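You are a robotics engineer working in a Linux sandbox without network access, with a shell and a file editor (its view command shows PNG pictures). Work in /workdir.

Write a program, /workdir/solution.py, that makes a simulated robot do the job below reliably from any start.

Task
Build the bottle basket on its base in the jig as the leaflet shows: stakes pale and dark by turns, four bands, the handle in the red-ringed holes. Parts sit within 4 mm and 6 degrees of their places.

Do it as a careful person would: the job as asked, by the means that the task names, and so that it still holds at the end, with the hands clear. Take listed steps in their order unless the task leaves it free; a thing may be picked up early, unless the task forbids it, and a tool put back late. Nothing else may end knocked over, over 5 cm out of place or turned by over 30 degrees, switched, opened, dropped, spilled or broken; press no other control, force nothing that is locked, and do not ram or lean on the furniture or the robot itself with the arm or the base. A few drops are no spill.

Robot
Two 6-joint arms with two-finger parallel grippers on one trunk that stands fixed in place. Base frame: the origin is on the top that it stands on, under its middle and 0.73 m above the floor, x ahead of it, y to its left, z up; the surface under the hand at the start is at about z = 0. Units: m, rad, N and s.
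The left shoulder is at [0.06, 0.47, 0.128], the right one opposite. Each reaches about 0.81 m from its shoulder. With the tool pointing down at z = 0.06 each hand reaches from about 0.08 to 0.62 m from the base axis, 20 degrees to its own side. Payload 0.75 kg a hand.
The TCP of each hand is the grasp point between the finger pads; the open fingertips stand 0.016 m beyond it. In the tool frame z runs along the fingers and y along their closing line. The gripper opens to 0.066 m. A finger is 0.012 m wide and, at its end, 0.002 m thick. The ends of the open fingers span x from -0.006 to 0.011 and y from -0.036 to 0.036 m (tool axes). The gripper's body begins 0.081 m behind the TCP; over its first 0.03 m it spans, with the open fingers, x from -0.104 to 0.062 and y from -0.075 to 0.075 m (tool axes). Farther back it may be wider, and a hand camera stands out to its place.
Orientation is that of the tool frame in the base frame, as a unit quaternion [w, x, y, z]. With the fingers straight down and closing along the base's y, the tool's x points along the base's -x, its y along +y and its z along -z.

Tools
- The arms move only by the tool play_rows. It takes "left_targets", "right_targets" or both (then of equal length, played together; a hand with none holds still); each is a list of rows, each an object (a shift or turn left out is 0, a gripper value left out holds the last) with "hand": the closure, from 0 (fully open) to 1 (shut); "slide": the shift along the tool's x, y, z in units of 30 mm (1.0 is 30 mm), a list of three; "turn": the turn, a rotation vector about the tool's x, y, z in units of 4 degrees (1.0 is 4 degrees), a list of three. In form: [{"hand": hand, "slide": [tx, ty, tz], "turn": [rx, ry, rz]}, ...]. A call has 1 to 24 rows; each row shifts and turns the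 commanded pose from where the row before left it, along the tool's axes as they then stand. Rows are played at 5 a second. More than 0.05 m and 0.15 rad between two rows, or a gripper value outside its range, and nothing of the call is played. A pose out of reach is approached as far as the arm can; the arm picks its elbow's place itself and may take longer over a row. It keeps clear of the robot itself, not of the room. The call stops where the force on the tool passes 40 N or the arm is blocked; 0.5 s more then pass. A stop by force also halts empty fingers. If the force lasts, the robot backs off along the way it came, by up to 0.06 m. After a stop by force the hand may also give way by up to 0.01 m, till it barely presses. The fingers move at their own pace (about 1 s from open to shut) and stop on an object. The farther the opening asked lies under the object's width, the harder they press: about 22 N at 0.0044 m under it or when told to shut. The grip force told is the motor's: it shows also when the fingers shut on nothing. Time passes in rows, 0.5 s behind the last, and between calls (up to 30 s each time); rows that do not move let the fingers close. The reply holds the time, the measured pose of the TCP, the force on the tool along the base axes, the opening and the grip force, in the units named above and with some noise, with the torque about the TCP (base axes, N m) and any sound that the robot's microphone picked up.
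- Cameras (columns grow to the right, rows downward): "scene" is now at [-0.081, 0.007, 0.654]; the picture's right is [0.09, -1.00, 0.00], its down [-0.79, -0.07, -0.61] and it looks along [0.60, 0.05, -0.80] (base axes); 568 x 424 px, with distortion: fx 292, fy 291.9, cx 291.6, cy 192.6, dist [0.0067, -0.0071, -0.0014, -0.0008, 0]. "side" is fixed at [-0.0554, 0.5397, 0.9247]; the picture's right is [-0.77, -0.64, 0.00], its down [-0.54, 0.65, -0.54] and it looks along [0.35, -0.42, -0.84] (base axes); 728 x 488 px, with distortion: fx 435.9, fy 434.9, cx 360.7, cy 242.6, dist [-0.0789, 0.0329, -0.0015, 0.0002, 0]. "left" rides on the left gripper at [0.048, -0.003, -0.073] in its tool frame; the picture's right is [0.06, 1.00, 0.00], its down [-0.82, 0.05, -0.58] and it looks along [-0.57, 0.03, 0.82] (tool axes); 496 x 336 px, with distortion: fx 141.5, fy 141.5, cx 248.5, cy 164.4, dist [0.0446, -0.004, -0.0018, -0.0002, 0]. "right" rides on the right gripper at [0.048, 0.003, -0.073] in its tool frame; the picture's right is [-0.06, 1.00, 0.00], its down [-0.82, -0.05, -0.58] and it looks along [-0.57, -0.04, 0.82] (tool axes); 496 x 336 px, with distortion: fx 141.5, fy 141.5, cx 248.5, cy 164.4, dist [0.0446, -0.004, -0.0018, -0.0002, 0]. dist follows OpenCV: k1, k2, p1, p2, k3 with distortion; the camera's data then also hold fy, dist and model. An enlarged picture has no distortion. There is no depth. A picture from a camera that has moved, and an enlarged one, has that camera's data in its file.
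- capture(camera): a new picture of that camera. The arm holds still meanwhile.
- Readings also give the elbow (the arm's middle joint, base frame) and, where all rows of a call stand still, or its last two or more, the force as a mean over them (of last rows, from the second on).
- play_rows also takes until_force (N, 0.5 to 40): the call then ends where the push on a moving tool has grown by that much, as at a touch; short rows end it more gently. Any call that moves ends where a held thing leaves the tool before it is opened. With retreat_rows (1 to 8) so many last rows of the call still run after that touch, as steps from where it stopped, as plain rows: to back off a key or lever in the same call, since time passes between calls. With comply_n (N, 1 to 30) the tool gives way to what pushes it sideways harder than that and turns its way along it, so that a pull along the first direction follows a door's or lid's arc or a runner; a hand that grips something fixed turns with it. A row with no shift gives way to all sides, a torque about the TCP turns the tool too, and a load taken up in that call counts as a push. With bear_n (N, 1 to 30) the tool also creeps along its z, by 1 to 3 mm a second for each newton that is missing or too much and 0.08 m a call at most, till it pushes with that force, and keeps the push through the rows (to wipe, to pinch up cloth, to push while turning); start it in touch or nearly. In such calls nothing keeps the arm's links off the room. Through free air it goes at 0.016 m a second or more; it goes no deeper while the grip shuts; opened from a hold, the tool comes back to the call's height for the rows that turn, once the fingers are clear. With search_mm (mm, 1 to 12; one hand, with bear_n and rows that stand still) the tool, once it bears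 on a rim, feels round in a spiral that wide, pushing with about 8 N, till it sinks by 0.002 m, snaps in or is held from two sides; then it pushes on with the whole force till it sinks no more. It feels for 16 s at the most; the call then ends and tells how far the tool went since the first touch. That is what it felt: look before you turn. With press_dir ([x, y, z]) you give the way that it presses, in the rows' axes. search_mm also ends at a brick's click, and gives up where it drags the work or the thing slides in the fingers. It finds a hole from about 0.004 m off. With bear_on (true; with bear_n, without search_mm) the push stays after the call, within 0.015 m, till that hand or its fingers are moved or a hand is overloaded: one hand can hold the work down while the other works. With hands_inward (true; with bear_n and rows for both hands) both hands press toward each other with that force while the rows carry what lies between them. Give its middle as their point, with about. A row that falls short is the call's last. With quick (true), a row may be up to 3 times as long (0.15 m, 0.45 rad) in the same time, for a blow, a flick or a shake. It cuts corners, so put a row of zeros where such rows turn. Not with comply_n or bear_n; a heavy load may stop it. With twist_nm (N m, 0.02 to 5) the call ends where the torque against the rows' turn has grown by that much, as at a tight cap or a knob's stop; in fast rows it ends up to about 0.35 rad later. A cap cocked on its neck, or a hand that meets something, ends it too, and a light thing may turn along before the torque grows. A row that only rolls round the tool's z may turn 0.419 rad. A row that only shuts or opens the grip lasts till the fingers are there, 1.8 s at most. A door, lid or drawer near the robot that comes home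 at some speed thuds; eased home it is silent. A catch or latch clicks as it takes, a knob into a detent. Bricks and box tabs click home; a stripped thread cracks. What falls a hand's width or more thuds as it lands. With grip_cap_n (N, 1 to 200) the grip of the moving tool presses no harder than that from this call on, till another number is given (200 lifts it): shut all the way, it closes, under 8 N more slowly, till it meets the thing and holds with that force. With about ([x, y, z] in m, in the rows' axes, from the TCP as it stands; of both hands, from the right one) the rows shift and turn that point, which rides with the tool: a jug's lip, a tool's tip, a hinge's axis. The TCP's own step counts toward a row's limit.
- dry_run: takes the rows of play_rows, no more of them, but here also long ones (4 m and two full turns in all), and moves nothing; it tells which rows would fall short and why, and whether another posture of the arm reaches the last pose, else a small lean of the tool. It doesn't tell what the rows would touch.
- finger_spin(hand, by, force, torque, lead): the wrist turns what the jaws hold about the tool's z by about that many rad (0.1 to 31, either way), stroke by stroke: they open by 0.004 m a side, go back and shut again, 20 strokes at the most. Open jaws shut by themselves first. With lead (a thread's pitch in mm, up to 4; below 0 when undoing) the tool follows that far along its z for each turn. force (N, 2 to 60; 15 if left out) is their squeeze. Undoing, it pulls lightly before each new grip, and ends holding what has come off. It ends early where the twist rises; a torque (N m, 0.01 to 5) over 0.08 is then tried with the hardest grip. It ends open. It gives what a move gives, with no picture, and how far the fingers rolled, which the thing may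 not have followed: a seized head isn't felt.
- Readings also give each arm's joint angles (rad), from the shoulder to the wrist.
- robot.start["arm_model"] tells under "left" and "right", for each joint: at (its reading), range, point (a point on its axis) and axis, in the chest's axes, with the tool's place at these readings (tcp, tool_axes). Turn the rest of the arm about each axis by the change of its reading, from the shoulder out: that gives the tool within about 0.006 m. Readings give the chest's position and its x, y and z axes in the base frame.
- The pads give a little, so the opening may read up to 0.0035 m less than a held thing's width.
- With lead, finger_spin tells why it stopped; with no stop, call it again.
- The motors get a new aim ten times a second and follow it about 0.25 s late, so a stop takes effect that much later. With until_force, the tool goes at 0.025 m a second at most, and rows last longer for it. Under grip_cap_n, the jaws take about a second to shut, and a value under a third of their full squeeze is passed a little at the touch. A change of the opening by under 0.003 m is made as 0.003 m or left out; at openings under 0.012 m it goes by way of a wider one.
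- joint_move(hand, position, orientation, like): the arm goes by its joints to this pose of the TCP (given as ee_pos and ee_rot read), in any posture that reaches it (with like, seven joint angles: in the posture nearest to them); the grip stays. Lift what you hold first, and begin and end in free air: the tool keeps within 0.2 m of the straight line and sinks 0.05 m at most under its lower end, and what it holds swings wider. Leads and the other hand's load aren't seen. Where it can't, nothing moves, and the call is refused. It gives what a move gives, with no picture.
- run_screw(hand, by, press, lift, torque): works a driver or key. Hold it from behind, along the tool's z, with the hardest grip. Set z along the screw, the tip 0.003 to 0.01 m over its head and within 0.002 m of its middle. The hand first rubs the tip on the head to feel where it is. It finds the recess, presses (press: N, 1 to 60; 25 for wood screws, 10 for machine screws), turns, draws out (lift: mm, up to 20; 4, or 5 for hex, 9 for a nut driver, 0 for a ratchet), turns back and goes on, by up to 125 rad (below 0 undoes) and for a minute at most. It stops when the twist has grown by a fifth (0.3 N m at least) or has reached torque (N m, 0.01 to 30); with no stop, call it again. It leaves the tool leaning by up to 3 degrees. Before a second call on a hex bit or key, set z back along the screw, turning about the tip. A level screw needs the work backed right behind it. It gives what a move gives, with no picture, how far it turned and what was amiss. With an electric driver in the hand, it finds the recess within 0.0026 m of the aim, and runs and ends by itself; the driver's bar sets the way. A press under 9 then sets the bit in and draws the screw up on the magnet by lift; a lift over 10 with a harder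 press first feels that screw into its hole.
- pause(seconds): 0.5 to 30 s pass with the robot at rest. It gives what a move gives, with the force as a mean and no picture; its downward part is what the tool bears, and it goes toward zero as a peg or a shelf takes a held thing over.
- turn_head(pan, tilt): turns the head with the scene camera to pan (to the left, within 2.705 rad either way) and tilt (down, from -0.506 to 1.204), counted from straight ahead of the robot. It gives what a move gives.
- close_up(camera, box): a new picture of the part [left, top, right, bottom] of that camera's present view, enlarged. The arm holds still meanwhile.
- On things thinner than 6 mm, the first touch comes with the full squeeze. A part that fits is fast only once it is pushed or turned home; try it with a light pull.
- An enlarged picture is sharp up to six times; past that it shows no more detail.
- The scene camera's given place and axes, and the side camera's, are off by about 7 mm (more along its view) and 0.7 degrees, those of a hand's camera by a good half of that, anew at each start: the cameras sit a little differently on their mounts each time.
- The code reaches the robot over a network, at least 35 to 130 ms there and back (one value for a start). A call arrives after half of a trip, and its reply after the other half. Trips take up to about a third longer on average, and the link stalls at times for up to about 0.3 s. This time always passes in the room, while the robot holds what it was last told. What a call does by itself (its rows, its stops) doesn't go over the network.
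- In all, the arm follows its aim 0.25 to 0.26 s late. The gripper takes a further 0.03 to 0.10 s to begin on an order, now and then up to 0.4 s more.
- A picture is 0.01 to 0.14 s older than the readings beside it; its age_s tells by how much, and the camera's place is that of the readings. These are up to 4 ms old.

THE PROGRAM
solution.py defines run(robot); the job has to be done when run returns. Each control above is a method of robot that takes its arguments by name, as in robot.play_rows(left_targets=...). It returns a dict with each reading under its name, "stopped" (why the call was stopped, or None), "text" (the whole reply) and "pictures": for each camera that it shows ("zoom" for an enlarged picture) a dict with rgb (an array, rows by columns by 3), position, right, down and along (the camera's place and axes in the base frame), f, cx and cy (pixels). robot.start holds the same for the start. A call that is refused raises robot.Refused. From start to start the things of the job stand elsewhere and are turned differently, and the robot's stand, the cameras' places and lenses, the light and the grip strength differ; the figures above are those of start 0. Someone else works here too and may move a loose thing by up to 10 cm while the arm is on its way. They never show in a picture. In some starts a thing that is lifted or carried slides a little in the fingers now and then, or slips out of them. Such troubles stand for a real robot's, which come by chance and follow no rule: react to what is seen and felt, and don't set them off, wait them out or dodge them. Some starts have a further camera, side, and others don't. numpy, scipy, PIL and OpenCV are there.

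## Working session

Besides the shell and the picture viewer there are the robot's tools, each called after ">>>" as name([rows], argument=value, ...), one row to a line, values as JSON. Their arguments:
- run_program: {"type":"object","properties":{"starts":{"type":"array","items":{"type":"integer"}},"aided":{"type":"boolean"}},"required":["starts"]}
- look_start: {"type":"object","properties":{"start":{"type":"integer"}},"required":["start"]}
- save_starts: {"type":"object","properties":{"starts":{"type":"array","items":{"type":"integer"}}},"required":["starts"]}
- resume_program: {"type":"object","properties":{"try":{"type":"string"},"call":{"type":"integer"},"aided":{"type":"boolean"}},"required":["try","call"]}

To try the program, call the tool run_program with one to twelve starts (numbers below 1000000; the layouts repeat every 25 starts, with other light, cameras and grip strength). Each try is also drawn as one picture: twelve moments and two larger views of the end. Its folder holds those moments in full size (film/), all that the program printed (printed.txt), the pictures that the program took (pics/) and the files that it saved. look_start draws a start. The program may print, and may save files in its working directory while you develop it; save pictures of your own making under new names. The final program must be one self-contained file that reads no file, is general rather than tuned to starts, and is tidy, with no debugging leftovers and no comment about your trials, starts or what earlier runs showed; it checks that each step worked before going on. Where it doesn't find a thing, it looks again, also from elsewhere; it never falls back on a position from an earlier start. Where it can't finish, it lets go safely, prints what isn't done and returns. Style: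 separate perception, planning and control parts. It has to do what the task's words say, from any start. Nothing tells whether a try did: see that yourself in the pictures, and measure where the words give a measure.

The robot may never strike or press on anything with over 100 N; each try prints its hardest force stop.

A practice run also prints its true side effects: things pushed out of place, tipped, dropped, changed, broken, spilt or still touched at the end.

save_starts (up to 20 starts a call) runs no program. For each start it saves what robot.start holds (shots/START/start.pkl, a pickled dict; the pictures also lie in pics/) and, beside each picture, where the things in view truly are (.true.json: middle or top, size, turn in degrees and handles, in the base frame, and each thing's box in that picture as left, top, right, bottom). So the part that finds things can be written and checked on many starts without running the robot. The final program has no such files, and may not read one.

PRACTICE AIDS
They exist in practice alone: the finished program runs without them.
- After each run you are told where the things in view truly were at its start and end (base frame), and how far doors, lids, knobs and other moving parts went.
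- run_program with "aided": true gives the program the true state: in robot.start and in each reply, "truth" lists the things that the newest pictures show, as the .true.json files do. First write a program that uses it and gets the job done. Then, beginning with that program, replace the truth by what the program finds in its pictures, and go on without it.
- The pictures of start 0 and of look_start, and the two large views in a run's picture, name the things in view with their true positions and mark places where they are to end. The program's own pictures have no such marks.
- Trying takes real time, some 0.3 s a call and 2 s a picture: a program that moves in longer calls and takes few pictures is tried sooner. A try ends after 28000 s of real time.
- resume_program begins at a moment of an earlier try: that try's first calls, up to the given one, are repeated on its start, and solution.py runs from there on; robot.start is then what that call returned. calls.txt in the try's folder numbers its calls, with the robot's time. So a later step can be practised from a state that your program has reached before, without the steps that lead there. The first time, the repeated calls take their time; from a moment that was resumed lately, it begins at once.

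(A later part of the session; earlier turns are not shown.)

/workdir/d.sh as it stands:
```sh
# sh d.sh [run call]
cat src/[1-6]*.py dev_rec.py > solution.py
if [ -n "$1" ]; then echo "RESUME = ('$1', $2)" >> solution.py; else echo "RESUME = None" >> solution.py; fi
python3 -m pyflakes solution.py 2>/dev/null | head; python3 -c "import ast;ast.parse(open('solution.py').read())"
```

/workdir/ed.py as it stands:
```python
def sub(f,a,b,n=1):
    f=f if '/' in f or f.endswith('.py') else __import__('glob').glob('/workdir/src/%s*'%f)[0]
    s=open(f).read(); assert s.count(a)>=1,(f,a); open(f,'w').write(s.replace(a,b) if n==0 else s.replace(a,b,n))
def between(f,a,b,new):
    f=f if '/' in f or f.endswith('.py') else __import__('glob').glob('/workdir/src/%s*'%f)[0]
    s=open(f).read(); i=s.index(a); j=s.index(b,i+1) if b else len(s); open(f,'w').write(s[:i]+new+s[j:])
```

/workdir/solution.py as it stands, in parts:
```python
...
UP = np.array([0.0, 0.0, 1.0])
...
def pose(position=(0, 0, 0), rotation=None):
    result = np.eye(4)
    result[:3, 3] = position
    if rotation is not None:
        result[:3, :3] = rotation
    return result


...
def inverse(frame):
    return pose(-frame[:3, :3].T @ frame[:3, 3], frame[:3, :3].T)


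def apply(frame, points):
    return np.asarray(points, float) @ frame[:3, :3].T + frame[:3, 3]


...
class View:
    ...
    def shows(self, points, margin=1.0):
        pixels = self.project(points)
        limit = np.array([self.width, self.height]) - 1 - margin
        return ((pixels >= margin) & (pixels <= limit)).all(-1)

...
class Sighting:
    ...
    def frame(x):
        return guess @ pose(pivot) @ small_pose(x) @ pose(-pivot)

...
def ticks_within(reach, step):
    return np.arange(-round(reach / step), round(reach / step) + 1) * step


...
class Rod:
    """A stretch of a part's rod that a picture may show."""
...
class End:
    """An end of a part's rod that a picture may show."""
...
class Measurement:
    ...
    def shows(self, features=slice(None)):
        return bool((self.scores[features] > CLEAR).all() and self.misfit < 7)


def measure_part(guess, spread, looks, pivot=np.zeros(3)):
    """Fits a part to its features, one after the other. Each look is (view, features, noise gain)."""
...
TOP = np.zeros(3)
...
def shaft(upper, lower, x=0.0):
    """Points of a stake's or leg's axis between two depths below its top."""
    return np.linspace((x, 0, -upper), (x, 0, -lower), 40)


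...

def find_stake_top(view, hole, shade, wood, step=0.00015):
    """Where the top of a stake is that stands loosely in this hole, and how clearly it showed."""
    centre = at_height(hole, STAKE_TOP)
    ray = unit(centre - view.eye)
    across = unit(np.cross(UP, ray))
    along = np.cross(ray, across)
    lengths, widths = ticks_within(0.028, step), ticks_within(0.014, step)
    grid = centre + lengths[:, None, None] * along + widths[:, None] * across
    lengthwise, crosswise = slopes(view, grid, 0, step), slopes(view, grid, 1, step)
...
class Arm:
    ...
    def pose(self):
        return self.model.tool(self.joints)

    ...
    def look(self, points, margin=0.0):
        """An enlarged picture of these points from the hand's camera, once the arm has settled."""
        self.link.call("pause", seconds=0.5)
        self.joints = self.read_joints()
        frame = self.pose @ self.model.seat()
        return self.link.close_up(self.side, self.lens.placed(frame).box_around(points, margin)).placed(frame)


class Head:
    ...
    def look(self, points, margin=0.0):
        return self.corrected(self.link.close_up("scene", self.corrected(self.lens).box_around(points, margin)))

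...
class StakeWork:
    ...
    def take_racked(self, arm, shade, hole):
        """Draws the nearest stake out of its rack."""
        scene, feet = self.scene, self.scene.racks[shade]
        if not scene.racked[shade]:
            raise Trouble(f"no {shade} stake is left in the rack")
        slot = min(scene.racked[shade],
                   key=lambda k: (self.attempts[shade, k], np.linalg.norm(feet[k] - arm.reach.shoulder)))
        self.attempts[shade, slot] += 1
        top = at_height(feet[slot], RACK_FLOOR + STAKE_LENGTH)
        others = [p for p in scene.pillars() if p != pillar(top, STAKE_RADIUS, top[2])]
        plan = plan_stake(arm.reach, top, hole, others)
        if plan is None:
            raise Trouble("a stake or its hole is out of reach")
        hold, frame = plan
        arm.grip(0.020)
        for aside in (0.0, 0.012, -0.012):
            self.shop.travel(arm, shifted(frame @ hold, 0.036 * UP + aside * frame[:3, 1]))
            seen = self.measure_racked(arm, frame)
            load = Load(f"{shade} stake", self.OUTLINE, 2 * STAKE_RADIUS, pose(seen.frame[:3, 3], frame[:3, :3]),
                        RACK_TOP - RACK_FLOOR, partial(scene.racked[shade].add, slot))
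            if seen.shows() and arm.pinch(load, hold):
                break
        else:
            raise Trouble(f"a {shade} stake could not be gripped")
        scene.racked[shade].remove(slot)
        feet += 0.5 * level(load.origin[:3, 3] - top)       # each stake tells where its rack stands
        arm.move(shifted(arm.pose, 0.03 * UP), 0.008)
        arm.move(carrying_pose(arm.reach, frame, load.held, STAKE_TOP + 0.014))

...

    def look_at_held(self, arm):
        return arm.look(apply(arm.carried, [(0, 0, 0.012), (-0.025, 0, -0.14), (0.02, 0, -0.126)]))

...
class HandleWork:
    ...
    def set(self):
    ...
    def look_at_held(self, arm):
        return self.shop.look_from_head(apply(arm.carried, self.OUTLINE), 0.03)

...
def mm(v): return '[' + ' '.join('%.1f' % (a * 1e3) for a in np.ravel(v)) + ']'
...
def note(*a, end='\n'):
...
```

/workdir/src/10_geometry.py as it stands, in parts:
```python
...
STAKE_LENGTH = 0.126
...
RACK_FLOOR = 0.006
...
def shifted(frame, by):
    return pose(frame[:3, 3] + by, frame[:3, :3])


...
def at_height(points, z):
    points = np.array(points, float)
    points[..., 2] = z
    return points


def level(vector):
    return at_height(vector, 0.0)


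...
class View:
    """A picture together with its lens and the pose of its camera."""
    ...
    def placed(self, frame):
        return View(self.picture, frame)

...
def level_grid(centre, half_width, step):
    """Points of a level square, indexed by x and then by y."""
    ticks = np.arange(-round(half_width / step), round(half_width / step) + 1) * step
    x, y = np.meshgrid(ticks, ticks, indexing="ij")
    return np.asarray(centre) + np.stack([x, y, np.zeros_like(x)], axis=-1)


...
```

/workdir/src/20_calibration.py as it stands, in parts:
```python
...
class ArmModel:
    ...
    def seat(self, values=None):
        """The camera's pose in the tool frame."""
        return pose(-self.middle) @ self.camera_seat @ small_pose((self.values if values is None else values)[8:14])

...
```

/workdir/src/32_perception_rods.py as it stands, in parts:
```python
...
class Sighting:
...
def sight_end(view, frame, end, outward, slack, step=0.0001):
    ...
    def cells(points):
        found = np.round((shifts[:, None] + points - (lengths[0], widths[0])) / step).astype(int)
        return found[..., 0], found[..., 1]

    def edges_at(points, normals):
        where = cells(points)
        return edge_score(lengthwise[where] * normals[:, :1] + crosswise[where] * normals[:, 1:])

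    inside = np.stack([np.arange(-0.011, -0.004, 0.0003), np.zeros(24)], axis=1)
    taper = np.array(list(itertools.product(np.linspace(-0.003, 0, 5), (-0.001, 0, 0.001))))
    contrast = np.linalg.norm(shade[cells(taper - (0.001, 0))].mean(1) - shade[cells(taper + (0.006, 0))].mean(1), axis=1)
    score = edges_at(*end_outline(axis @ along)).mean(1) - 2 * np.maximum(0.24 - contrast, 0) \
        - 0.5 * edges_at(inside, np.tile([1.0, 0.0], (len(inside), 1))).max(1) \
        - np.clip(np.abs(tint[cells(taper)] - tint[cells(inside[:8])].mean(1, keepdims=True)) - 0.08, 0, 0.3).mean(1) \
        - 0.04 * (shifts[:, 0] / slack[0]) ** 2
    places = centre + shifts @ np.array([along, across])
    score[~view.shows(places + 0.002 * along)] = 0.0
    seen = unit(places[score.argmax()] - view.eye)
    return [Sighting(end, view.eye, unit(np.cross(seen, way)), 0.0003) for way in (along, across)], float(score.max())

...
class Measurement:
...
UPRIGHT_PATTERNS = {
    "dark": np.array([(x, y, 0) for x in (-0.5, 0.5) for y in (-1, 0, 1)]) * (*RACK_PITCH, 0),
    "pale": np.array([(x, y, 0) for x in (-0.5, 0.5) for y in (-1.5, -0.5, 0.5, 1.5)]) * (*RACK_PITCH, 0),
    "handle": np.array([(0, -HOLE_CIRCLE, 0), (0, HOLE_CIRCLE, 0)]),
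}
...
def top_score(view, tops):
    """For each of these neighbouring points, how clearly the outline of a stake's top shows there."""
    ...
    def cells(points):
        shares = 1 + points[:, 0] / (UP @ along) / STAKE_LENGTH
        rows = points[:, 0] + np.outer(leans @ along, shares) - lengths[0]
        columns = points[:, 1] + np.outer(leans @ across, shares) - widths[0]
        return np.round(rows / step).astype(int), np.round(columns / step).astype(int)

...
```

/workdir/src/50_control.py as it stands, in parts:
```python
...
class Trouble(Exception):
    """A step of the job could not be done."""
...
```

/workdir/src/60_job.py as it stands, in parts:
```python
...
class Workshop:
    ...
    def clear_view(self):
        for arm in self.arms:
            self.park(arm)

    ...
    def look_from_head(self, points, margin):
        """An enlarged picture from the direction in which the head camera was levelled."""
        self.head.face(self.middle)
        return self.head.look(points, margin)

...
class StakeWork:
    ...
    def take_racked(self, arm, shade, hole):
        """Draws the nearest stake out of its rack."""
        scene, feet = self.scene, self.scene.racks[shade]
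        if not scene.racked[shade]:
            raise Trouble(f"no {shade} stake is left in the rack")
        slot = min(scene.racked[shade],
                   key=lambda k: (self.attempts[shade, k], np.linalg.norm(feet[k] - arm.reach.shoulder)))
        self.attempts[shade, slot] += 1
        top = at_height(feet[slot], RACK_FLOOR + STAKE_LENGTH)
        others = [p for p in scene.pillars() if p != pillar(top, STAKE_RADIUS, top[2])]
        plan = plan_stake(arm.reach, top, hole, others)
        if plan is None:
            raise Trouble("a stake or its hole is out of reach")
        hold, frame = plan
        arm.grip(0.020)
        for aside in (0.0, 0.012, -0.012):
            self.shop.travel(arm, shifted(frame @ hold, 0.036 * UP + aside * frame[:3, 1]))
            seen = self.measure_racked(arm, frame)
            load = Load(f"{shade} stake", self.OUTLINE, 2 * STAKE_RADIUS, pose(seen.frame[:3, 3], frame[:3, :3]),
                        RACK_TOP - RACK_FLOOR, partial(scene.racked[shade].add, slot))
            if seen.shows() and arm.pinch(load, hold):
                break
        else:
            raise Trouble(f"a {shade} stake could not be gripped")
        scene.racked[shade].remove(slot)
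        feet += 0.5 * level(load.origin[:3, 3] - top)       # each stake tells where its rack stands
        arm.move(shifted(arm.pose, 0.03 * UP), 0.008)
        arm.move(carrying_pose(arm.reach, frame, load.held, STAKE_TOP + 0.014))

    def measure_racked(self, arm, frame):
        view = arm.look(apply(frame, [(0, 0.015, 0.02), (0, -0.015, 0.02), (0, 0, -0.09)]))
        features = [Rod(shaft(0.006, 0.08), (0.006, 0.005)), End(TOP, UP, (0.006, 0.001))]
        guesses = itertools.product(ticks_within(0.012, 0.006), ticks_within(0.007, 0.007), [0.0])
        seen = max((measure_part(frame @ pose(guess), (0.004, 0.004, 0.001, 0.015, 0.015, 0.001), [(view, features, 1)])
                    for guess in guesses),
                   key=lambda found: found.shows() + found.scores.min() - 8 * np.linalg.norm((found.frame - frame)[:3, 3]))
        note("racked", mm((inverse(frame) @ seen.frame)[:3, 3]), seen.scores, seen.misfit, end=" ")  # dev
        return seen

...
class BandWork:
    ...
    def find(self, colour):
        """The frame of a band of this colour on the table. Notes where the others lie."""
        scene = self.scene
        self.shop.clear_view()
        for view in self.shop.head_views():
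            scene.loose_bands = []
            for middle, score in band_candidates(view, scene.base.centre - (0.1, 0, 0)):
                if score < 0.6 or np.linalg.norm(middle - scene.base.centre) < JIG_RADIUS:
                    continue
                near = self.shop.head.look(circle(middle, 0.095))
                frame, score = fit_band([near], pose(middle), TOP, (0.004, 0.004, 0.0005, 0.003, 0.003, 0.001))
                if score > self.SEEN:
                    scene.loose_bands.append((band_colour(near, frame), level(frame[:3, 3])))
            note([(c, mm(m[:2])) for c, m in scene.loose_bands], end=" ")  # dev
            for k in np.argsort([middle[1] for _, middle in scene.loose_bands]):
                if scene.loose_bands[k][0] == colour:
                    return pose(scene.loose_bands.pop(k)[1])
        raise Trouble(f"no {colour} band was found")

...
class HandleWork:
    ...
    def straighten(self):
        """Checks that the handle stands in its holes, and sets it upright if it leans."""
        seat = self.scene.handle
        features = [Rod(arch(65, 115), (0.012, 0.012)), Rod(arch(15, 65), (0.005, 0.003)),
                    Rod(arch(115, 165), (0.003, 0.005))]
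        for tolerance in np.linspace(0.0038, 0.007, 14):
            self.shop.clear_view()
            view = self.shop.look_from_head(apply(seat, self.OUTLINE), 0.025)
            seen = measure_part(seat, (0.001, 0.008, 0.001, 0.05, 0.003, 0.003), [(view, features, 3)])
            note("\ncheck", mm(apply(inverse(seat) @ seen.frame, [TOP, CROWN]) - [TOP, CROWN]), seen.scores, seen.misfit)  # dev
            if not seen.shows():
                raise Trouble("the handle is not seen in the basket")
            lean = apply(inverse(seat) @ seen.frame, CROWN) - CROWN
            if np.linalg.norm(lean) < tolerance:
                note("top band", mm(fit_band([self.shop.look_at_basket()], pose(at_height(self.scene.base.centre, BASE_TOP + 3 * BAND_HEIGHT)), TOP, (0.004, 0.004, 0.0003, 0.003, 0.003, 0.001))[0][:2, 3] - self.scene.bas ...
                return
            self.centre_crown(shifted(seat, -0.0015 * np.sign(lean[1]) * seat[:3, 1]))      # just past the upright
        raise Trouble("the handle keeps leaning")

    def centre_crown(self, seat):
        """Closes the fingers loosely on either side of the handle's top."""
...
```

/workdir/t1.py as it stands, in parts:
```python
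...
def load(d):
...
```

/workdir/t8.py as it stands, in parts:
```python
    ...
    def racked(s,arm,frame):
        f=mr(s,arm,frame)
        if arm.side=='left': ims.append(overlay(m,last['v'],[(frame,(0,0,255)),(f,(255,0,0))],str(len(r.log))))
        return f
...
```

View /workdir/v/a.png

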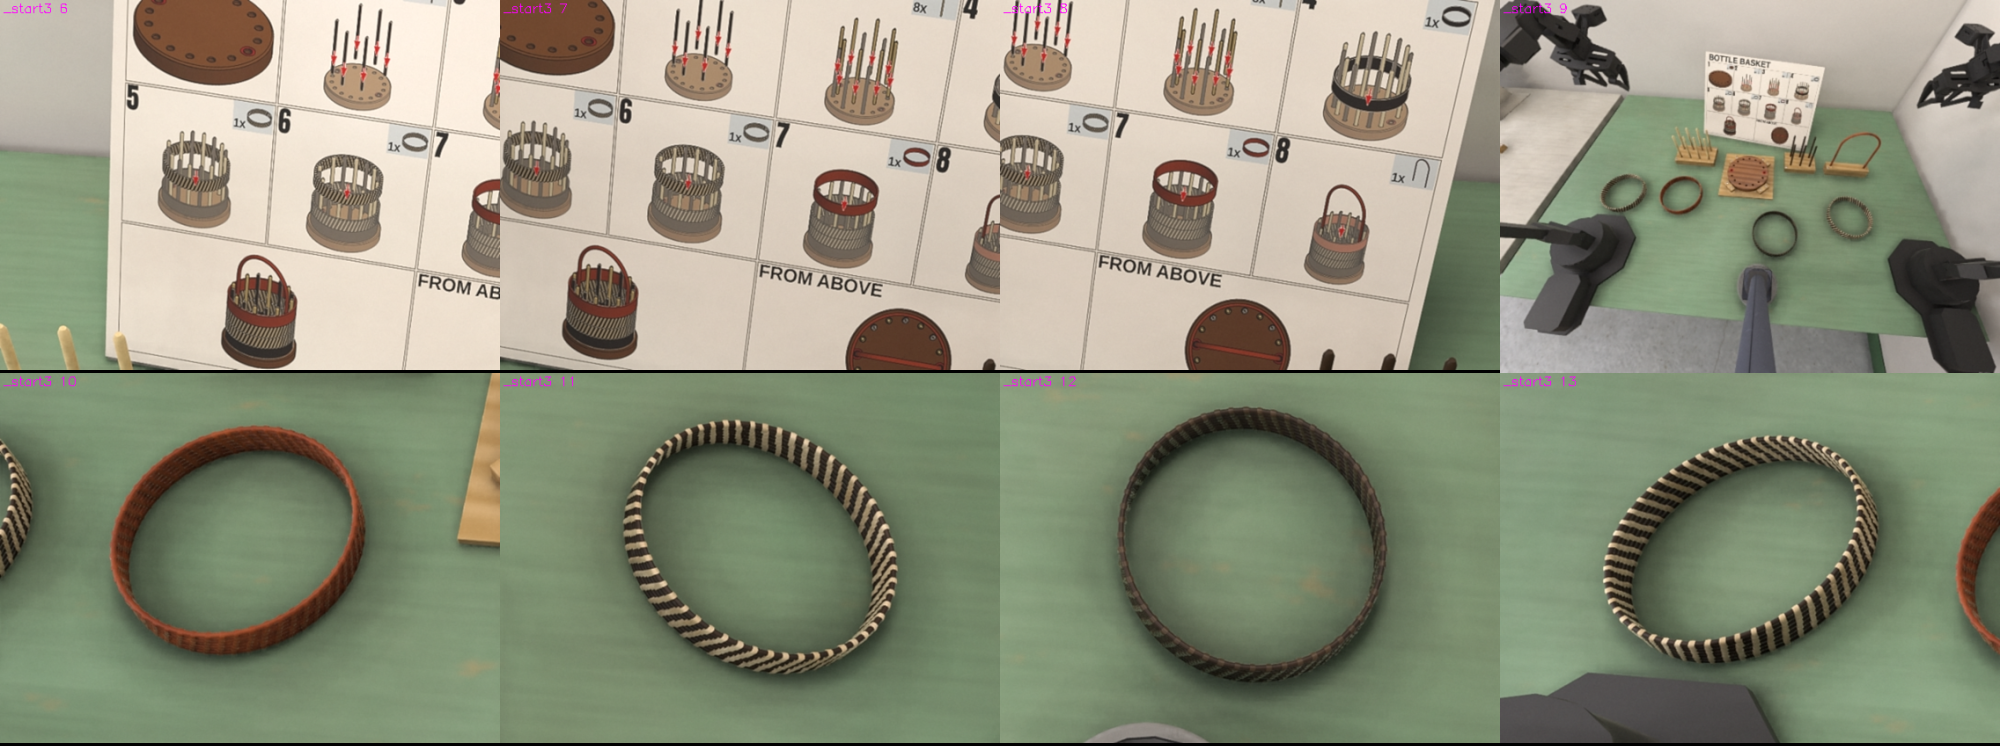

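```bash
cd /workdir && python3 - <<'E'
from ed import *
sub('60',"""        for tolerance in np.linspace(0.0038, 0.007, 14):""","""        balance = 0.0               # how far aside the fingers must stand for it to fall to neither side
        for tolerance in np.linspace(0.0038, 0.007, 14):""")
sub('60',"""            self.centre_crown(shifted(seat, -0.0015 * np.sign(lean[1]) * seat[:3, 1]))      # just past the upright
""","""            back = -0.0008 * np.sign(lean[1])
            balance = np.clip(balance + back, -0.004, 0.004)
            self.centre_crown(shifted(seat, (balance + back) * seat[:3, 1]))
""")
sub('60',"np.argsort([middle[1] for _, middle in scene.loose_bands])","np.argsort([-middle[1] for _, middle in scene.loose_bands])")
sub('60',"""        if not scene.racked[shade]:
            raise Trouble(f"no {shade} stake is left in the rack")
""","""        if not scene.racked[shade]:
            self.recount(shade)
""")
sub('60',"""    def measure_racked(self""",'''    def recount(self, shade):
        """Looks which places of a rack still hold a stake."""
        tops = at_height(self.scene.racks[shade], RACK_FLOOR + STAKE_LENGTH)
        self.shop.clear_view()
        view = self.shop.look_from_head(tops, 0.05)
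        self.scene.racked[shade].update(k for k, top in enumerate(tops)
                                        if top_score(view, at_height(level_grid(top, 0.007, 0.0005), top[2])).max() > TOP_SEEN)
        if not self.scene.racked[shade]:
            raise Trouble(f"no {shade} stake is left in the rack")

    def measure_racked(self''')
E
sed -n 60,125p src/10_geometry.py; python3 - <<'E'
from lib import *
import itertools
# scores at full slots and at empty spots (pictures from the surveys)
F=[];E=[]
for fn in sorted(glob.glob('v/hk_*'))[::3]:
    for d in pickle.load(open(fn,'rb')):
        if d['shade']=='handle' or d['step']>0.002: continue
        v=View(d['pic']).placed(d['cam']); feet=level(d['base'])+{'dark':(0.065,-0.185,0),'pale':(0.065,0.2,0)}[d['shade']]+UPRIGHT_PATTERNS[d['shade']]
        sc=lambda f:top_score(v,at_height(level_grid(f,0.007,0.0005),0.132)).max()
        F+=[sc(f) for f in feet]; E+=[sc(f+(0.09,0,0)) for f in feet[:3]]+[sc(f+(-0.04,0,0)) for f in feet[:3]]
print(np.percentile(F,[0,5,50,100]),np.percentile(E,[0,50,80,95,100]))
E
```

```text
# Geometry
# ======================================================================================

def unit(v):
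    v = np.asarray(v, float)
    return v / np.linalg.norm(v, axis=-1, keepdims=True)


def turn(vector):
    """The rotation matrix of a rotation vector."""
    return cv2.Rodrigues(np.asarray(vector, float).reshape(3, 1))[0]


def turn_vector(matrix):
    return Rotation.from_matrix(matrix[:3, :3]).as_rotvec()


def pose(position=(0, 0, 0), rotation=None):
    result = np.eye(4)
    result[:3, 3] = position
    if rotation is not None:
        result[:3, :3] = rotation
    return result


def small_pose(six):
    """The pose made of a shift and a rotation vector."""
    return pose(six[:3], turn(six[3:6]))


def inverse(frame):
    return pose(-frame[:3, :3].T @ frame[:3, 3], frame[:3, :3].T)


def apply(frame, points):
    return np.asarray(points, float) @ frame[:3, :3].T + frame[:3, 3]


def shifted(frame, by):
    return pose(frame[:3, 3] + by, frame[:3, :3])


def blend(first, second, share):
    """The pose that lies this share of the way from the first pose to the second."""
    rotation = first[:3, :3] @ turn(share * turn_vector(first[:3, :3].T @ second[:3, :3]))
    return pose(first[:3, 3] + share * (second[:3, 3] - first[:3, 3]), rotation)


def heading(angle):
    """Level unit vectors at these angles from the x axis."""
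    angle = np.asarray(angle, float)
    return np.stack([np.cos(angle), np.sin(angle), np.zeros_like(angle)], axis=-1)


def bearing(vector):
    return float(np.arctan2(vector[1], vector[0]))


def wrapped(angle):
    return (angle + np.pi) % (2 * np.pi) - np.pi


def at_height(points, z):
    points = np.array(points, float)
    points[..., 2] = z
    return points
[0.4284 0.4782 0.6565 0.8763] [0.032  0.4858 0.5885 0.6691 0.8075]
```

```bash
cd /workdir && python3 - <<'E'
from ed import *
between('60',"    def recount(self","    def look_at_held(self",'''    def recount(self, shade):
        """Looks again which places of a rack hold a stake."""
        tops = at_height(self.scene.racks[shade], RACK_FLOOR + STAKE_LENGTH)
        self.shop.clear_view()
        view = self.shop.look_from_head(np.vstack([tops, level(tops)]), 0.02)
        self.scene.racked[shade].update(k for k, top in enumerate(tops) if find_racked_stake(view, pose(top)).shows())
        if not self.scene.racked[shade]:
            raise Trouble(f"no {shade} stake is left in the rack")

''')
sub('60',"""            seen = self.measure_racked(arm, frame)
""","""            seen = find_racked_stake(arm.look(apply(frame, [(0, 0.015, 0.02), (0, -0.015, 0.02), (0, 0, -0.09)])), frame)
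            note("racked", mm((inverse(frame) @ seen.frame)[:3, 3]), seen.scores, seen.misfit, end=" ")  # dev
""")
sub('32',"def find_stake_top(",'''def find_racked_stake(view, frame):
    """Measures the upright stake that stands nearest to this frame."""
    def merit(found):
        return found.shows() + found.scores.min() - 8 * np.linalg.norm(found.frame[:3, 3] - frame[:3, 3])

    looks = [(view, [Rod(shaft(0.006, 0.08), (0.006, 0.005)), End(TOP, UP, (0.006, 0.001))], 1)]
    guesses = itertools.product(ticks_within(0.012, 0.006), ticks_within(0.007, 0.007), [0.0])
    spread = (0.004, 0.004, 0.001, 0.015, 0.015, 0.001)
    return max((measure_part(frame @ pose(guess), spread, looks) for guess in guesses), key=merit)


def find_stake_top(''')
E
cat > f.sh <<'E'
# builds the tidy program
cat src/[1-6]*.py | grep -v '# dev$' > solution.py
python3 -m pyflakes solution.py; python3 -c "import ast;ast.parse(open('solution.py').read())"; awk 'length>120{print FILENAME": "FNR": "length}' solution.py; wc -l solution.py
E
sh f.sh; sed -n 1,22p solution.py; sed -n 125,480p solution.py
```

```text
solution.py: 596: 122
solution.py: 1757: 121
2120 solution.py
"""Builds the bottle basket in the leaflet's order: dark stakes, pale stakes, four bands, handle.

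The head camera finds the parts. Each arm then learns its own errors by looking at the holes of
the base, and every part is measured in the fingers before it is set down.

Parts of this file: dimensions, geometry, calibration, perception, planning, control, the job.
Poses are 4 x 4 matrices, in metres, in a frame whose z = 0 is the table.
"""
import itertools
from collections import Counter
from contextlib import suppress
from dataclasses import dataclass
from functools import partial
from typing import Callable

import cv2
import numpy as np
from scipy import ndimage
from scipy.optimize import least_squares
from scipy.spatial.transform import Rotation

# ======================================================================================
    return points


def level(vector):
    return at_height(vector, 0.0)


def circle(centre, radius, count=24, start=0.0):
    return np.asarray(centre) + radius * heading(start + np.arange(count) * 2 * np.pi / count)


def leaning(azimuth, lean):
    """Tool axes: fingers down, then leant towards the azimuth, with the camera underneath."""
    return turn(azimuth * UP) @ turn([0, -lean, 0]) @ np.diag([-1.0, 1.0, -1.0])


def segment_distance(points, starts, ends):
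    """Distances from points (n) to segments (m), as an n x m array."""
    along = np.atleast_2d(ends) - np.atleast_2d(starts)
    offset = np.atleast_2d(points)[:, None] - np.atleast_2d(starts)
    share = np.clip((offset * along).sum(-1) / np.maximum((along * along).sum(-1), 1e-12), 0, 1)
    return np.linalg.norm(offset - share[..., None] * along, axis=-1)


SHARPEST_ZOOM = 6


class View:
    """A picture together with its lens and the pose of its camera."""

    def __init__(self, picture, frame=None):
        self.picture = picture
        self.height, self.width = picture["rgb"].shape[:2]
        self.focal = np.array([picture["f"], picture.get("fy", picture["f"])], float)
        self.middle = np.array([picture["cx"], picture["cy"]], float)
        self.distortion = np.asarray(picture.get("dist", np.zeros(5)), float)
        axes = np.stack([picture["right"], picture["down"], picture["along"]], axis=1)
        self.given = pose(picture["position"], Rotation.from_matrix(axes).as_matrix())
        self.frame = self.given if frame is None else frame

    def placed(self, frame):
        return View(self.picture, frame)

    @property
    def eye(self):
        return self.frame[:3, 3]

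    def project(self, points, frame=None):
        local = apply(inverse(self.frame if frame is None else frame), points)
        flat = local[..., :2] / np.maximum(local[..., 2:], 1e-3)
        if self.distortion.any():
            k1, k2, p1, p2, _ = self.distortion
            x, y = flat[..., 0], flat[..., 1]
            r2 = np.minimum(x * x + y * y, 6.0)
            gain = 1 + k1 * r2 + k2 * r2 * r2
            flat = np.stack([x * gain + 2 * p1 * x * y + p2 * (r2 + 2 * x * x),
                             y * gain + 2 * p2 * x * y + p1 * (r2 + 2 * y * y)], axis=-1)
        return flat * self.focal + self.middle

    def shows(self, points, margin=1.0):
        pixels = self.project(points)
        limit = np.array([self.width, self.height]) - 1 - margin
        return ((pixels >= margin) & (pixels <= limit)).all(-1)

    def colours(self, points):
        """The colours seen where these points lie (the border's, outside the picture)."""
        pixels = self.project(points).astype(np.float32)
        rows = pixels.reshape(-1, pixels.shape[-2], 2)
        image = self.picture["rgb"].astype(np.float32)
        parts = [cv2.remap(image, rows[i:i + 30000], None, cv2.INTER_LINEAR,
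                           borderMode=cv2.BORDER_REPLICATE) for i in range(0, len(rows), 30000)]
        return np.concatenate(parts).reshape(pixels.shape[:-1] + (3,))

    def box_around(self, points, margin):
        """A box inside the picture, of the picture's shape, that holds these points and a margin."""
        size = np.array([self.width, self.height], float)
        pixels = self.project(points)
        rim = self.focal * margin / np.linalg.norm(np.asarray(points) - self.eye, axis=1, keepdims=True)
        low, high = np.clip((pixels - rim).min(0), 0, size), np.clip((pixels + rim).max(0), 0, size)
        span = size * np.clip(((high - low) / size).max(), 1 / SHARPEST_ZOOM, 1.0)
        corner = np.clip((low + high - span) / 2, 0, size - span)
        return [float(v) for v in (*corner, *(corner + span))]


def level_grid(centre, half_width, step):
    """Points of a level square, indexed by x and then by y."""
    ticks = np.arange(-round(half_width / step), round(half_width / step) + 1) * step
    x, y = np.meshgrid(ticks, ticks, indexing="ij")
    return np.asarray(centre) + np.stack([x, y, np.zeros_like(x)], axis=-1)


class Kinematics:
    """An arm as its motors read it."""

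    JOINTS = [0, 1, 3, 4, 5, 6]     # the third of the seven listed joints does not move

    def __init__(self, model, chest):
        self.rest = np.array(model["at"])[self.JOINTS]
        self.limits = np.array(model["range"])[self.JOINTS]
        self.points = apply(chest, np.array(model["point"])[self.JOINTS])
        self.axes = unit(np.array(model["axis"])[self.JOINTS]) @ chest[:3, :3].T
        tool_axes = Rotation.from_matrix(np.array(model["tool_axes"]).T).as_matrix()
        self.tool = chest @ pose(model["tcp"], tool_axes)
        self.shoulder = self.points[1]

    def links(self, joints):
        """The motion of each link away from the rest posture."""
        motion, motions = np.eye(4), []
        for point, axis, angle in zip(self.points, self.axes, joints - self.rest):
            rotation = turn(axis * angle)
            motion = motion @ pose(point - rotation @ point, rotation)
            motions.append(motion)
        return np.array(motions)

    def forward(self, joints):
        return self.links(joints)[-1] @ self.tool

    def skeleton(self, joints):
        """Points on the six joint axes, those axes, and the tool pose."""
        links = self.links(joints)
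        points = np.einsum("nij,nj->ni", links[:, :3, :3], self.points) + links[:, :3, 3]
        return points, np.einsum("nij,nj->ni", links[:, :3, :3], self.axes), links[-1] @ self.tool

    def jacobian(self, joints, point=None):
        points, axes, tool = self.skeleton(joints)
        point = tool[:3, 3] if point is None else point
        return np.vstack([np.cross(axes, point - points).T, axes.T]), tool

    def solve(self, target, seed):
        """Joint angles near the seed that reach the target, or None."""
        joints = np.array(seed, float)
        for _ in range(40):
            jacobian, tool = self.jacobian(joints)
            error = np.r_[target[:3, 3] - tool[:3, 3], turn_vector(target[:3, :3] @ tool[:3, :3].T)]
            if np.abs(error).max() < 1e-6:
                return joints
            step = np.linalg.solve(jacobian.T @ jacobian + 1e-6 * np.eye(6), jacobian.T @ error)
            joints += step * min(1.0, 0.4 / np.abs(step).max())
        return None


# ======================================================================================
# Calibration
# ======================================================================================

MARK_NOISE = 0.00015            # of a hole's measured centre


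def mark_errors(view, frame, marks, seen):
    """How far the marks lie from where they were seen, in units of the noise."""
    distance = np.linalg.norm(marks - view.eye, axis=1, keepdims=True)
    error = (view.project(marks, frame) - view.project(seen)) / view.focal * distance / MARK_NOISE
    return softened(error.ravel())


def softened(error):
    """Errors rescaled so that far outliers weigh little in a least-squares fit."""
    return np.sign(error) * np.sqrt(9.0 * np.log1p(error * error / 9.0))


class ArmModel:
    """Where a hand and its camera truly are for given joint readings.

    The unknowns are the joints' zero errors, the sag of shoulder and elbow, the camera's seat
    and the place of the arm's stand. Each picture of known marks refines them.
    """

    PRIOR = np.r_[[0.02] * 3, [0.05] * 3, [0.02] * 2, [0.004] * 3, [0.008] * 3,
                  0.02, 0.02, 0.002, 0.003, 0.003, 0.01]
    PLAY = np.r_[[0.0003] * 3, [0.001] * 3]      # what is left unexplained in any one posture

    def __init__(self, kinematics, camera_seat):
        self.kinematics = kinematics
        self.camera_seat = camera_seat
        self.values = np.zeros(len(self.PRIOR))
        self.weight = np.diag(1 / self.PRIOR)    # square root of the information matrix
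        self.play = np.zeros(6)
        self.middle = np.zeros(3)                # of the fingers' gap, which a pinched stake shows

    def tool(self, joints, values=None, play=None):
        values = self.values if values is None else values
        points = self.kinematics.skeleton(joints)[0]
        levers = np.linalg.norm((points[4] - points[1:3])[:, :2], axis=1)
        bent = joints + values[:6]
        bent[1:3] += values[6:8] * (levers - (0.45, 0.3))
        stand = pose(self.kinematics.shoulder)
        placed = stand @ small_pose(values[14:20]) @ inverse(stand) @ self.kinematics.forward(bent)
        return placed @ small_pose(self.play if play is None else play) @ pose(self.middle)

    def seat(self, values=None):
        """The camera's pose in the tool frame."""
        return pose(-self.middle) @ self.camera_seat @ small_pose((self.values if values is None else values)[8:14])

    def joints_for(self, target, seed):
        """The readings at which the tool is truly at the target, or None."""
        joints = np.array(seed, float)
        for _ in range(3):
            wanted = self.kinematics.forward(joints) @ inverse(self.tool(joints)) @ target
            joints = self.kinematics.solve(wanted, joints)
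            if joints is None:
                return None
        return joints

    def learn(self, joints, view, marks, seen, keep=True):
        """Fits the model to marks seen by the hand camera; returns the corrected view."""
        count = len(self.values)

        def camera(x):
            return self.tool(joints, x[:count], x[count:]) @ self.seat(x[:count])

        def errors(x):
            return np.r_[self.weight @ (x[:count] - self.values), x[count:] / self.PLAY,
                         mark_errors(view, camera(x), marks, seen)]

        fit = least_squares(errors, np.r_[self.values, self.play], x_scale=0.001, max_nfev=30)
        if keep:
            covariance = np.linalg.inv(fit.jac.T @ fit.jac)[:count, :count]
            self.weight = np.linalg.cholesky(np.linalg.inv(covariance)).T
            self.values, self.play = fit.x[:count], fit.x[count:]
        return view.placed(camera(fit.x))


def fit_fixed_camera(view, marks, seen):
    """The view moved so that the marks appear where they were seen."""
    def errors(x):
        return np.r_[x / np.r_[[0.03] * 3, [0.012] * 3],
                     mark_errors(view, view.frame @ small_pose(x), marks, seen)]
    return view.placed(view.frame @ small_pose(least_squares(errors, np.zeros(6), x_scale=0.001).x))


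# ======================================================================================
# Perception: the base and its holes
# ======================================================================================

@dataclass
class Base:
    centre: np.ndarray
    angle: float                # of hole 0, a red-ringed one

    @property
    def holes(self):
        return circle(at_height(self.centre, HOLE_PLANE), HOLE_CIRCLE, HOLE_COUNT, self.angle)

    @property
    def outline(self):
        return circle(at_height(self.centre, BASE_TOP), BASE_RADIUS + 0.008)


def disc_kernel(inner, outer):
    ticks = np.arange(-int(outer), int(outer) + 1)
    radius = np.hypot(*np.meshgrid(ticks, ticks))
    kernel = ((radius >= inner) & (radius <= outer)).astype(np.float32)
    return kernel / kernel.sum()


def mean_around(image, inner, outer):
    return cv2.filter2D(image.astype(np.float32), -1, disc_kernel(inner, outer))


def redness(colours):
    return np.log((colours[..., 0] + 8) / (colours[..., 1] + 8))


def greenness(colours):
    """From 0 for wood and bands to 1 for the table."""
    return np.clip((-0.05 - redness(colours)) / 0.1, 0, 1)


def table_corners(view):
    """The least and the greatest coordinates of the table's top."""
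    grid = level_grid((0.35, 0, 0), 0.9, 0.01)
    table = grid[ndimage.binary_opening((greenness(view.colours(grid)) > 0.5) & view.shows(grid), iterations=2)]
    return table.min(0, initial=0.0), table.max(0, initial=0.0)


def best_peaks(score, count, apart):
    """The indices of the highest local maxima of an array."""
    peaks = np.argwhere(score == ndimage.maximum_filter(score, size=apart))
    return [tuple(p) for p in peaks[np.argsort(-score[tuple(peaks.T)])[:count]]]


def base_candidates(view, step=0.004):
    """Places on the table that look like the brown disc on its paler jig, best first."""
    grid = level_grid([0.3, 0.0, BASE_TOP], 0.5, step)
    red = redness(view.colours(grid)) * view.shows(grid)
    radius = BASE_RADIUS / step
    score = mean_around(np.minimum(red, 0.6), 0, 0.85 * radius) \
        - 0.5 * mean_around(np.clip(red, 0, 0.6), 1.15 * radius, 1.3 * radius)
    return [grid[p] for p in best_peaks(score, 3, int(radius))]


def match_hole_ring(view, centre, angles, step=0.001):
    """Searches the base's plane for the ring of holes. Returns its holes as seen, and a score."""
    grid = level_grid(at_height(centre, HOLE_PLANE), 0.11, step)
    colours = view.colours(grid)
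    around = mean_around(colours[..., 0], 5.5, 7.5)
    dark = np.clip(1 - mean_around(colours[..., 0], 0, 2.8) / (around + 5), 0, 0.6) * view.shows(grid)
    dark = cv2.GaussianBlur(cv2.dilate(dark.astype(np.float32), np.ones((3, 3))), (0, 0), 1.2)
    red = redness(colours)
    ringed = np.clip(mean_around(red, 5, 7) - mean_around(red, 9, 12), 0, 0.3) * (dark > 0.2)
    ringed = cv2.dilate(ringed.astype(np.float32), np.ones((5, 5)))
    middle, reach = len(grid) // 2, 42
    best = (-1.0, None)
    for angle, scale in itertools.product(angles, (0.93, 0.965, 1.0, 1.035, 1.07)):
        offsets = circle((0, 0, 0), HOLE_CIRCLE * scale, HOLE_COUNT, angle)
        windows = [np.s_[i - reach:i + reach + 1, j - reach:j + reach + 1]
                   for i, j in middle + np.round(offsets[:, :2] / step).astype(int)]
        score = sum(dark[w] for w in windows) + 3 * sum(ringed[windows[k]] for k in HANDLE_HOLES)
        i, j = np.unravel_index(score.argmax(), score.shape)
        if score[i, j] > best[0]:
            best = (score[i, j], grid[middle + i - reach, middle + j - reach] + offsets)
    return best[1], best[0] / HOLE_COUNT


def locate_hole(view, guess, tolerance, step=0.00025):
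    """The centre of the round, dark bore near the guess, or None."""
    grid = level_grid(guess, HOLE_RADIUS + tolerance + 0.002, step)
    red = cv2.GaussianBlur(view.colours(grid)[..., 0], (0, 0), 1.0)
    wood, bore = np.percentile(red, 65), np.percentile(red, 4)
    if bore > 0.5 * wood:
        return None
    limit = 0.62 * bore + 0.38 * wood
    labels, count = ndimage.label(ndimage.binary_fill_holes(red < limit))
    for label in range(1, count + 1):
        blob = labels == label
        points = grid[blob]
        area = len(points) * step ** 2 / (np.pi * HOLE_RADIUS ** 2)
        if not 0.6 < area < 1.4 or not view.shows(points, margin=2).all():
            continue
        centre = points.mean(0)
        roundness = np.linalg.norm(points - centre, axis=1).max() / (HOLE_RADIUS * np.sqrt(area))
        if roundness < 1.2 and np.linalg.norm(centre - guess) < tolerance:
            return centre
    return None


def locate_holes(view, holes, guesses, tolerance):
    """Those of the holes that show near their guesses, and where they show."""
    found = [(hole, locate_hole(view, guess, tolerance)) for hole, guess in zip(holes, guesses)]
    found = [(hole, seen) for hole, seen in found if seen is not None]
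    return np.array([f[0] for f in found]).reshape(-1, 3), np.array([f[1] for f in found]).reshape(-1, 3)


def find_base(view, guess):
    """The base in an enlarged picture and the camera levelled by it, or None."""
    ring, score = match_hole_ring(view, guess, np.radians(np.arange(0, 180, 2.5)))
    if score < 0.3:
        return None
    base = Base(at_height(ring.mean(0), BASE_TOP), bearing(ring[0] - ring[8]))
    marks, seen = locate_holes(view, base.holes, ring, 0.005)
    if len(marks) < 12:
        return None
    return base, fit_fixed_camera(view, marks, seen)
# ======================================================================================
python3.13: No module named pyflakes
```

```bash
cd /workdir && cat > lint.py <<'E'
import ast,re,builtins
s=open('solution.py').read(); t=ast.parse(s)
names=set()
for n in ast.walk(t):
    if isinstance(n,(ast.FunctionDef,ast.ClassDef)): names.add(n.name)
    if isinstance(n,(ast.Import,ast.ImportFrom)): names|={a.asname or a.name for a in n.names}
    if isinstance(n,ast.Name) and isinstance(n.ctx,ast.Store) and n.id.isupper(): names.add(n.id)
    if isinstance(n,ast.Attribute) and isinstance(n.ctx,ast.Store): names.add(n.attr)
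used={n.id for n in ast.walk(t) if isinstance(n,ast.Name) and isinstance(n.ctx,ast.Load)}|{n.attr for n in ast.walk(t) if isinstance(n,ast.Attribute) and isinstance(n.ctx,ast.Load)}
print('unused:',sorted(n for n in names-used if not n.startswith('__')))
defined=names|set(dir(builtins))|{n.id for n in ast.walk(t) if isinstance(n,ast.Name) and isinstance(n.ctx,ast.Store)}|{a.arg for n in ast.walk(t) if isinstance(n,ast.arguments) for a in n.args+n.kwonlyargs+[x for x in (n.vararg,n.kwarg) if x]}|{n.name for n in ast.walk(t) if isinstance(n,ast.ExceptHandler)}
print('undefined:',sorted({n.id for n in ast.walk(t) if isinstance(n,ast.Name)}-defined))
for f in ast.walk(t):
    if isinstance(f,ast.FunctionDef):
        st={n.id for n in ast.walk(f) if isinstance(n,ast.Name) and isinstance(n.ctx,ast.Store)}|{a.arg for a in f.args.args}; ld={n.id for n in ast.walk(f) if isinstance(n,ast.Name) and isinstance(n.ctx,ast.Load)}
        u=st-ld-{'_','self'}
        if u: print(f.name,u)
for k,l in enumerate(s.split('\n')):
    if len(l)>120: print(k+1,len(l),l.strip()[:60])
E
sed -i 's/^python3 -m pyflakes.*/python3 lint.py; wc -l solution.py/' f.sh; sh f.sh; cat src/34_perception_bands.py
```

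```text
unused: ['run']
undefined: []
596 122 contrast = np.linalg.norm(shade[cells(taper - (0.001, 0))].m
1757 121 seen = find_racked_stake(arm.look(apply(frame, [(0, 0.015, 0
2120 solution.py


# ======================================================================================
# Perception: bands
# ======================================================================================
# A band's frame lies in the middle of its lower rim.

def band_wall(count=48, z=BAND_HEIGHT / 2):
    return circle(z * UP, BAND_RADIUS, count)


def band_candidates(view, centre, reach=0.7, step=0.003):
    """Places where a ring of a band's size stands out from the table within and around it."""
    grid = level_grid(at_height(centre, BAND_HEIGHT / 2), reach, step)
    colours = np.log(view.colours(grid) + 20)
    image = np.dstack([0.5 * colours.mean(-1), 2 * (colours[..., 0] - colours[..., 1])])
    image = cv2.GaussianBlur(image, (0, 0), 0.7) * view.shows(grid)[..., None]

    def ring(radius):
        return np.array([np.roll(image, -np.round(offset[:2] / step).astype(int), axis=(0, 1))
                         for offset in circle((0, 0, 0), radius, 24)])

    wall, inside, outside = (ring(BAND_RADIUS + by) for by in (0, -0.022, 0.022))
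    contrast = np.minimum(np.linalg.norm(wall - inside, axis=-1), np.linalg.norm(wall - outside, axis=-1))
    score = np.clip(contrast / 0.35, 0, 1).mean(0) - np.linalg.norm(inside - inside.mean(0), axis=-1).mean(0)
    return [(at_height(grid[p], 0.0), float(score[p])) for p in best_peaks(score, 8, int(0.06 / step))]


def band_colour(view, frame):
    """Tells black, striped and red bands apart, by their wall against the ground within."""
    wall = view.colours(apply(frame, band_wall(240))[None])[0]
    ground = np.median(view.colours(apply(frame, circle((0, 0, 0), 0.035))[None])[0], axis=0)
    if np.median(redness(wall)) > 0.42:
        return "red"
    return "striped" if np.percentile(wall[:, 0], 85) > 0.85 * ground[1] else "black"


def wall_profiles(view, frame, offsets, blockers):
    """Across a band's wall, at places all round it: how well both its edges fit each offset.

    Returns those places in the band's frame, the directions of the offsets, and the scores.
    """
    places = band_wall()
    points = apply(frame, places)
    seen = view.shows(points, margin=6)
    if len(blockers):
        seen &= segment_distance(blockers, view.eye + 0.04 * unit(points - view.eye), points).min(0) > 0.006
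    if not seen.any():
        return np.zeros((0, 3)), np.zeros((0, 3)), np.zeros((0, len(offsets)))
    places, points = places[seen], points[seen]
    outward, up = unit(level(places)) @ frame[:3, :3].T, frame[:3, 2]
    tangent = np.cross(up, outward)
    across = unit(np.cross(tangent, points - view.eye))
    half = np.abs(across @ up) * (BAND_HEIGHT - BAND_WALL) / 2 + BAND_WALL / 2
    along = np.linspace(-0.004, 0.004, 9)[:, None, None, None]
    middle = points[:, None] + offsets[:, None] * across[:, None] + along * tangent[:, None] \
        - along ** 2 / (2 * BAND_RADIUS) * outward[:, None]
    step = offsets[1] - offsets[0]
    one, other = (edge_score(slopes(view, middle + (side * half[:, None] * across)[:, None], 2, step).mean(0))
                  for side in (-1, 1))
    return places, across, (one + other + np.minimum(one, other)) / 3


def fit_band(views, guess, pivot, spread, blockers=()):
    """The pose of a band near the guess, and how clearly its wall showed, from 0 to 1.

    The spread tells how far it may be shifted and turned about the pivot, in its own frame.
    """
    offsets, random = ticks_within(0.02, 0.0002), np.random.default_rng(0)
    frame, total, score, spread = guess, np.zeros(6), 0.0, np.asarray(spread)
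    for reach, blurs in ((1.3, (0.002, 0.0015, 0.001, 0.0007, 0.0004)), (0.15, (0.0005, 0.0003, 0.0002))):
        found = [wall_profiles(view, frame, offsets, blockers) for view in views]
        places, across, profiles = (np.concatenate(part) for part in zip(*found))
        if len(places) < 10:
            return guess, 0.0
        across = across @ frame[:3, :3]
        effect = np.hstack([across, np.cross(places - pivot, across)])
        mean, covariance = np.zeros(6), np.diag((reach * spread) ** 2)
        for blur in blurs:
            tries = random.multivariate_normal(mean, covariance, 3000)
            columns = np.clip(np.round((tries @ effect.T - offsets[0]) / 0.0002), 0, len(offsets) - 1)
            smooth = ndimage.gaussian_filter1d(profiles, blur / 0.0002, axis=1)
            scores = smooth[np.arange(len(places)), columns.astype(int)].mean(1)
            best = np.argsort(0.001 * (((total + tries) / spread) ** 2).sum(1) - scores)[:60]
            mean, covariance, score = tries[best].mean(0), 2 * np.cov(tries[best].T), scores[best].mean()
        total += mean
        frame = guess @ pose(pivot) @ small_pose(total) @ pose(-pivot)
    return frame, float(score)
```

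```bash
cd /workdir && python3 - <<'E'
from ed import *
sub('32',"""    contrast = np.linalg.norm(shade[cells(taper - (0.001, 0))].mean(1) - shade[cells(taper + (0.006, 0))].mean(1), axis=1)
""","""    before, beyond = (shade[cells(taper + (by, 0))].mean(1) for by in (-0.001, 0.006))
    contrast = np.linalg.norm(before - beyond, axis=1)
""")
sub('60',"""            seen = find_racked_stake(arm.look(apply(frame, [(0, 0.015, 0.02), (0, -0.015, 0.02), (0, 0, -0.09)])), frame)
""","""            view = arm.look(apply(frame, [(0, 0.015, 0.02), (0, -0.015, 0.02), (0, 0, -0.09)]))
            seen = find_racked_stake(view, frame)
""")
E
sh f.sh; cp -r src old/src_v7; sh d.sh
```

```text
unused: ['run']
undefined: []
2122 solution.py
```

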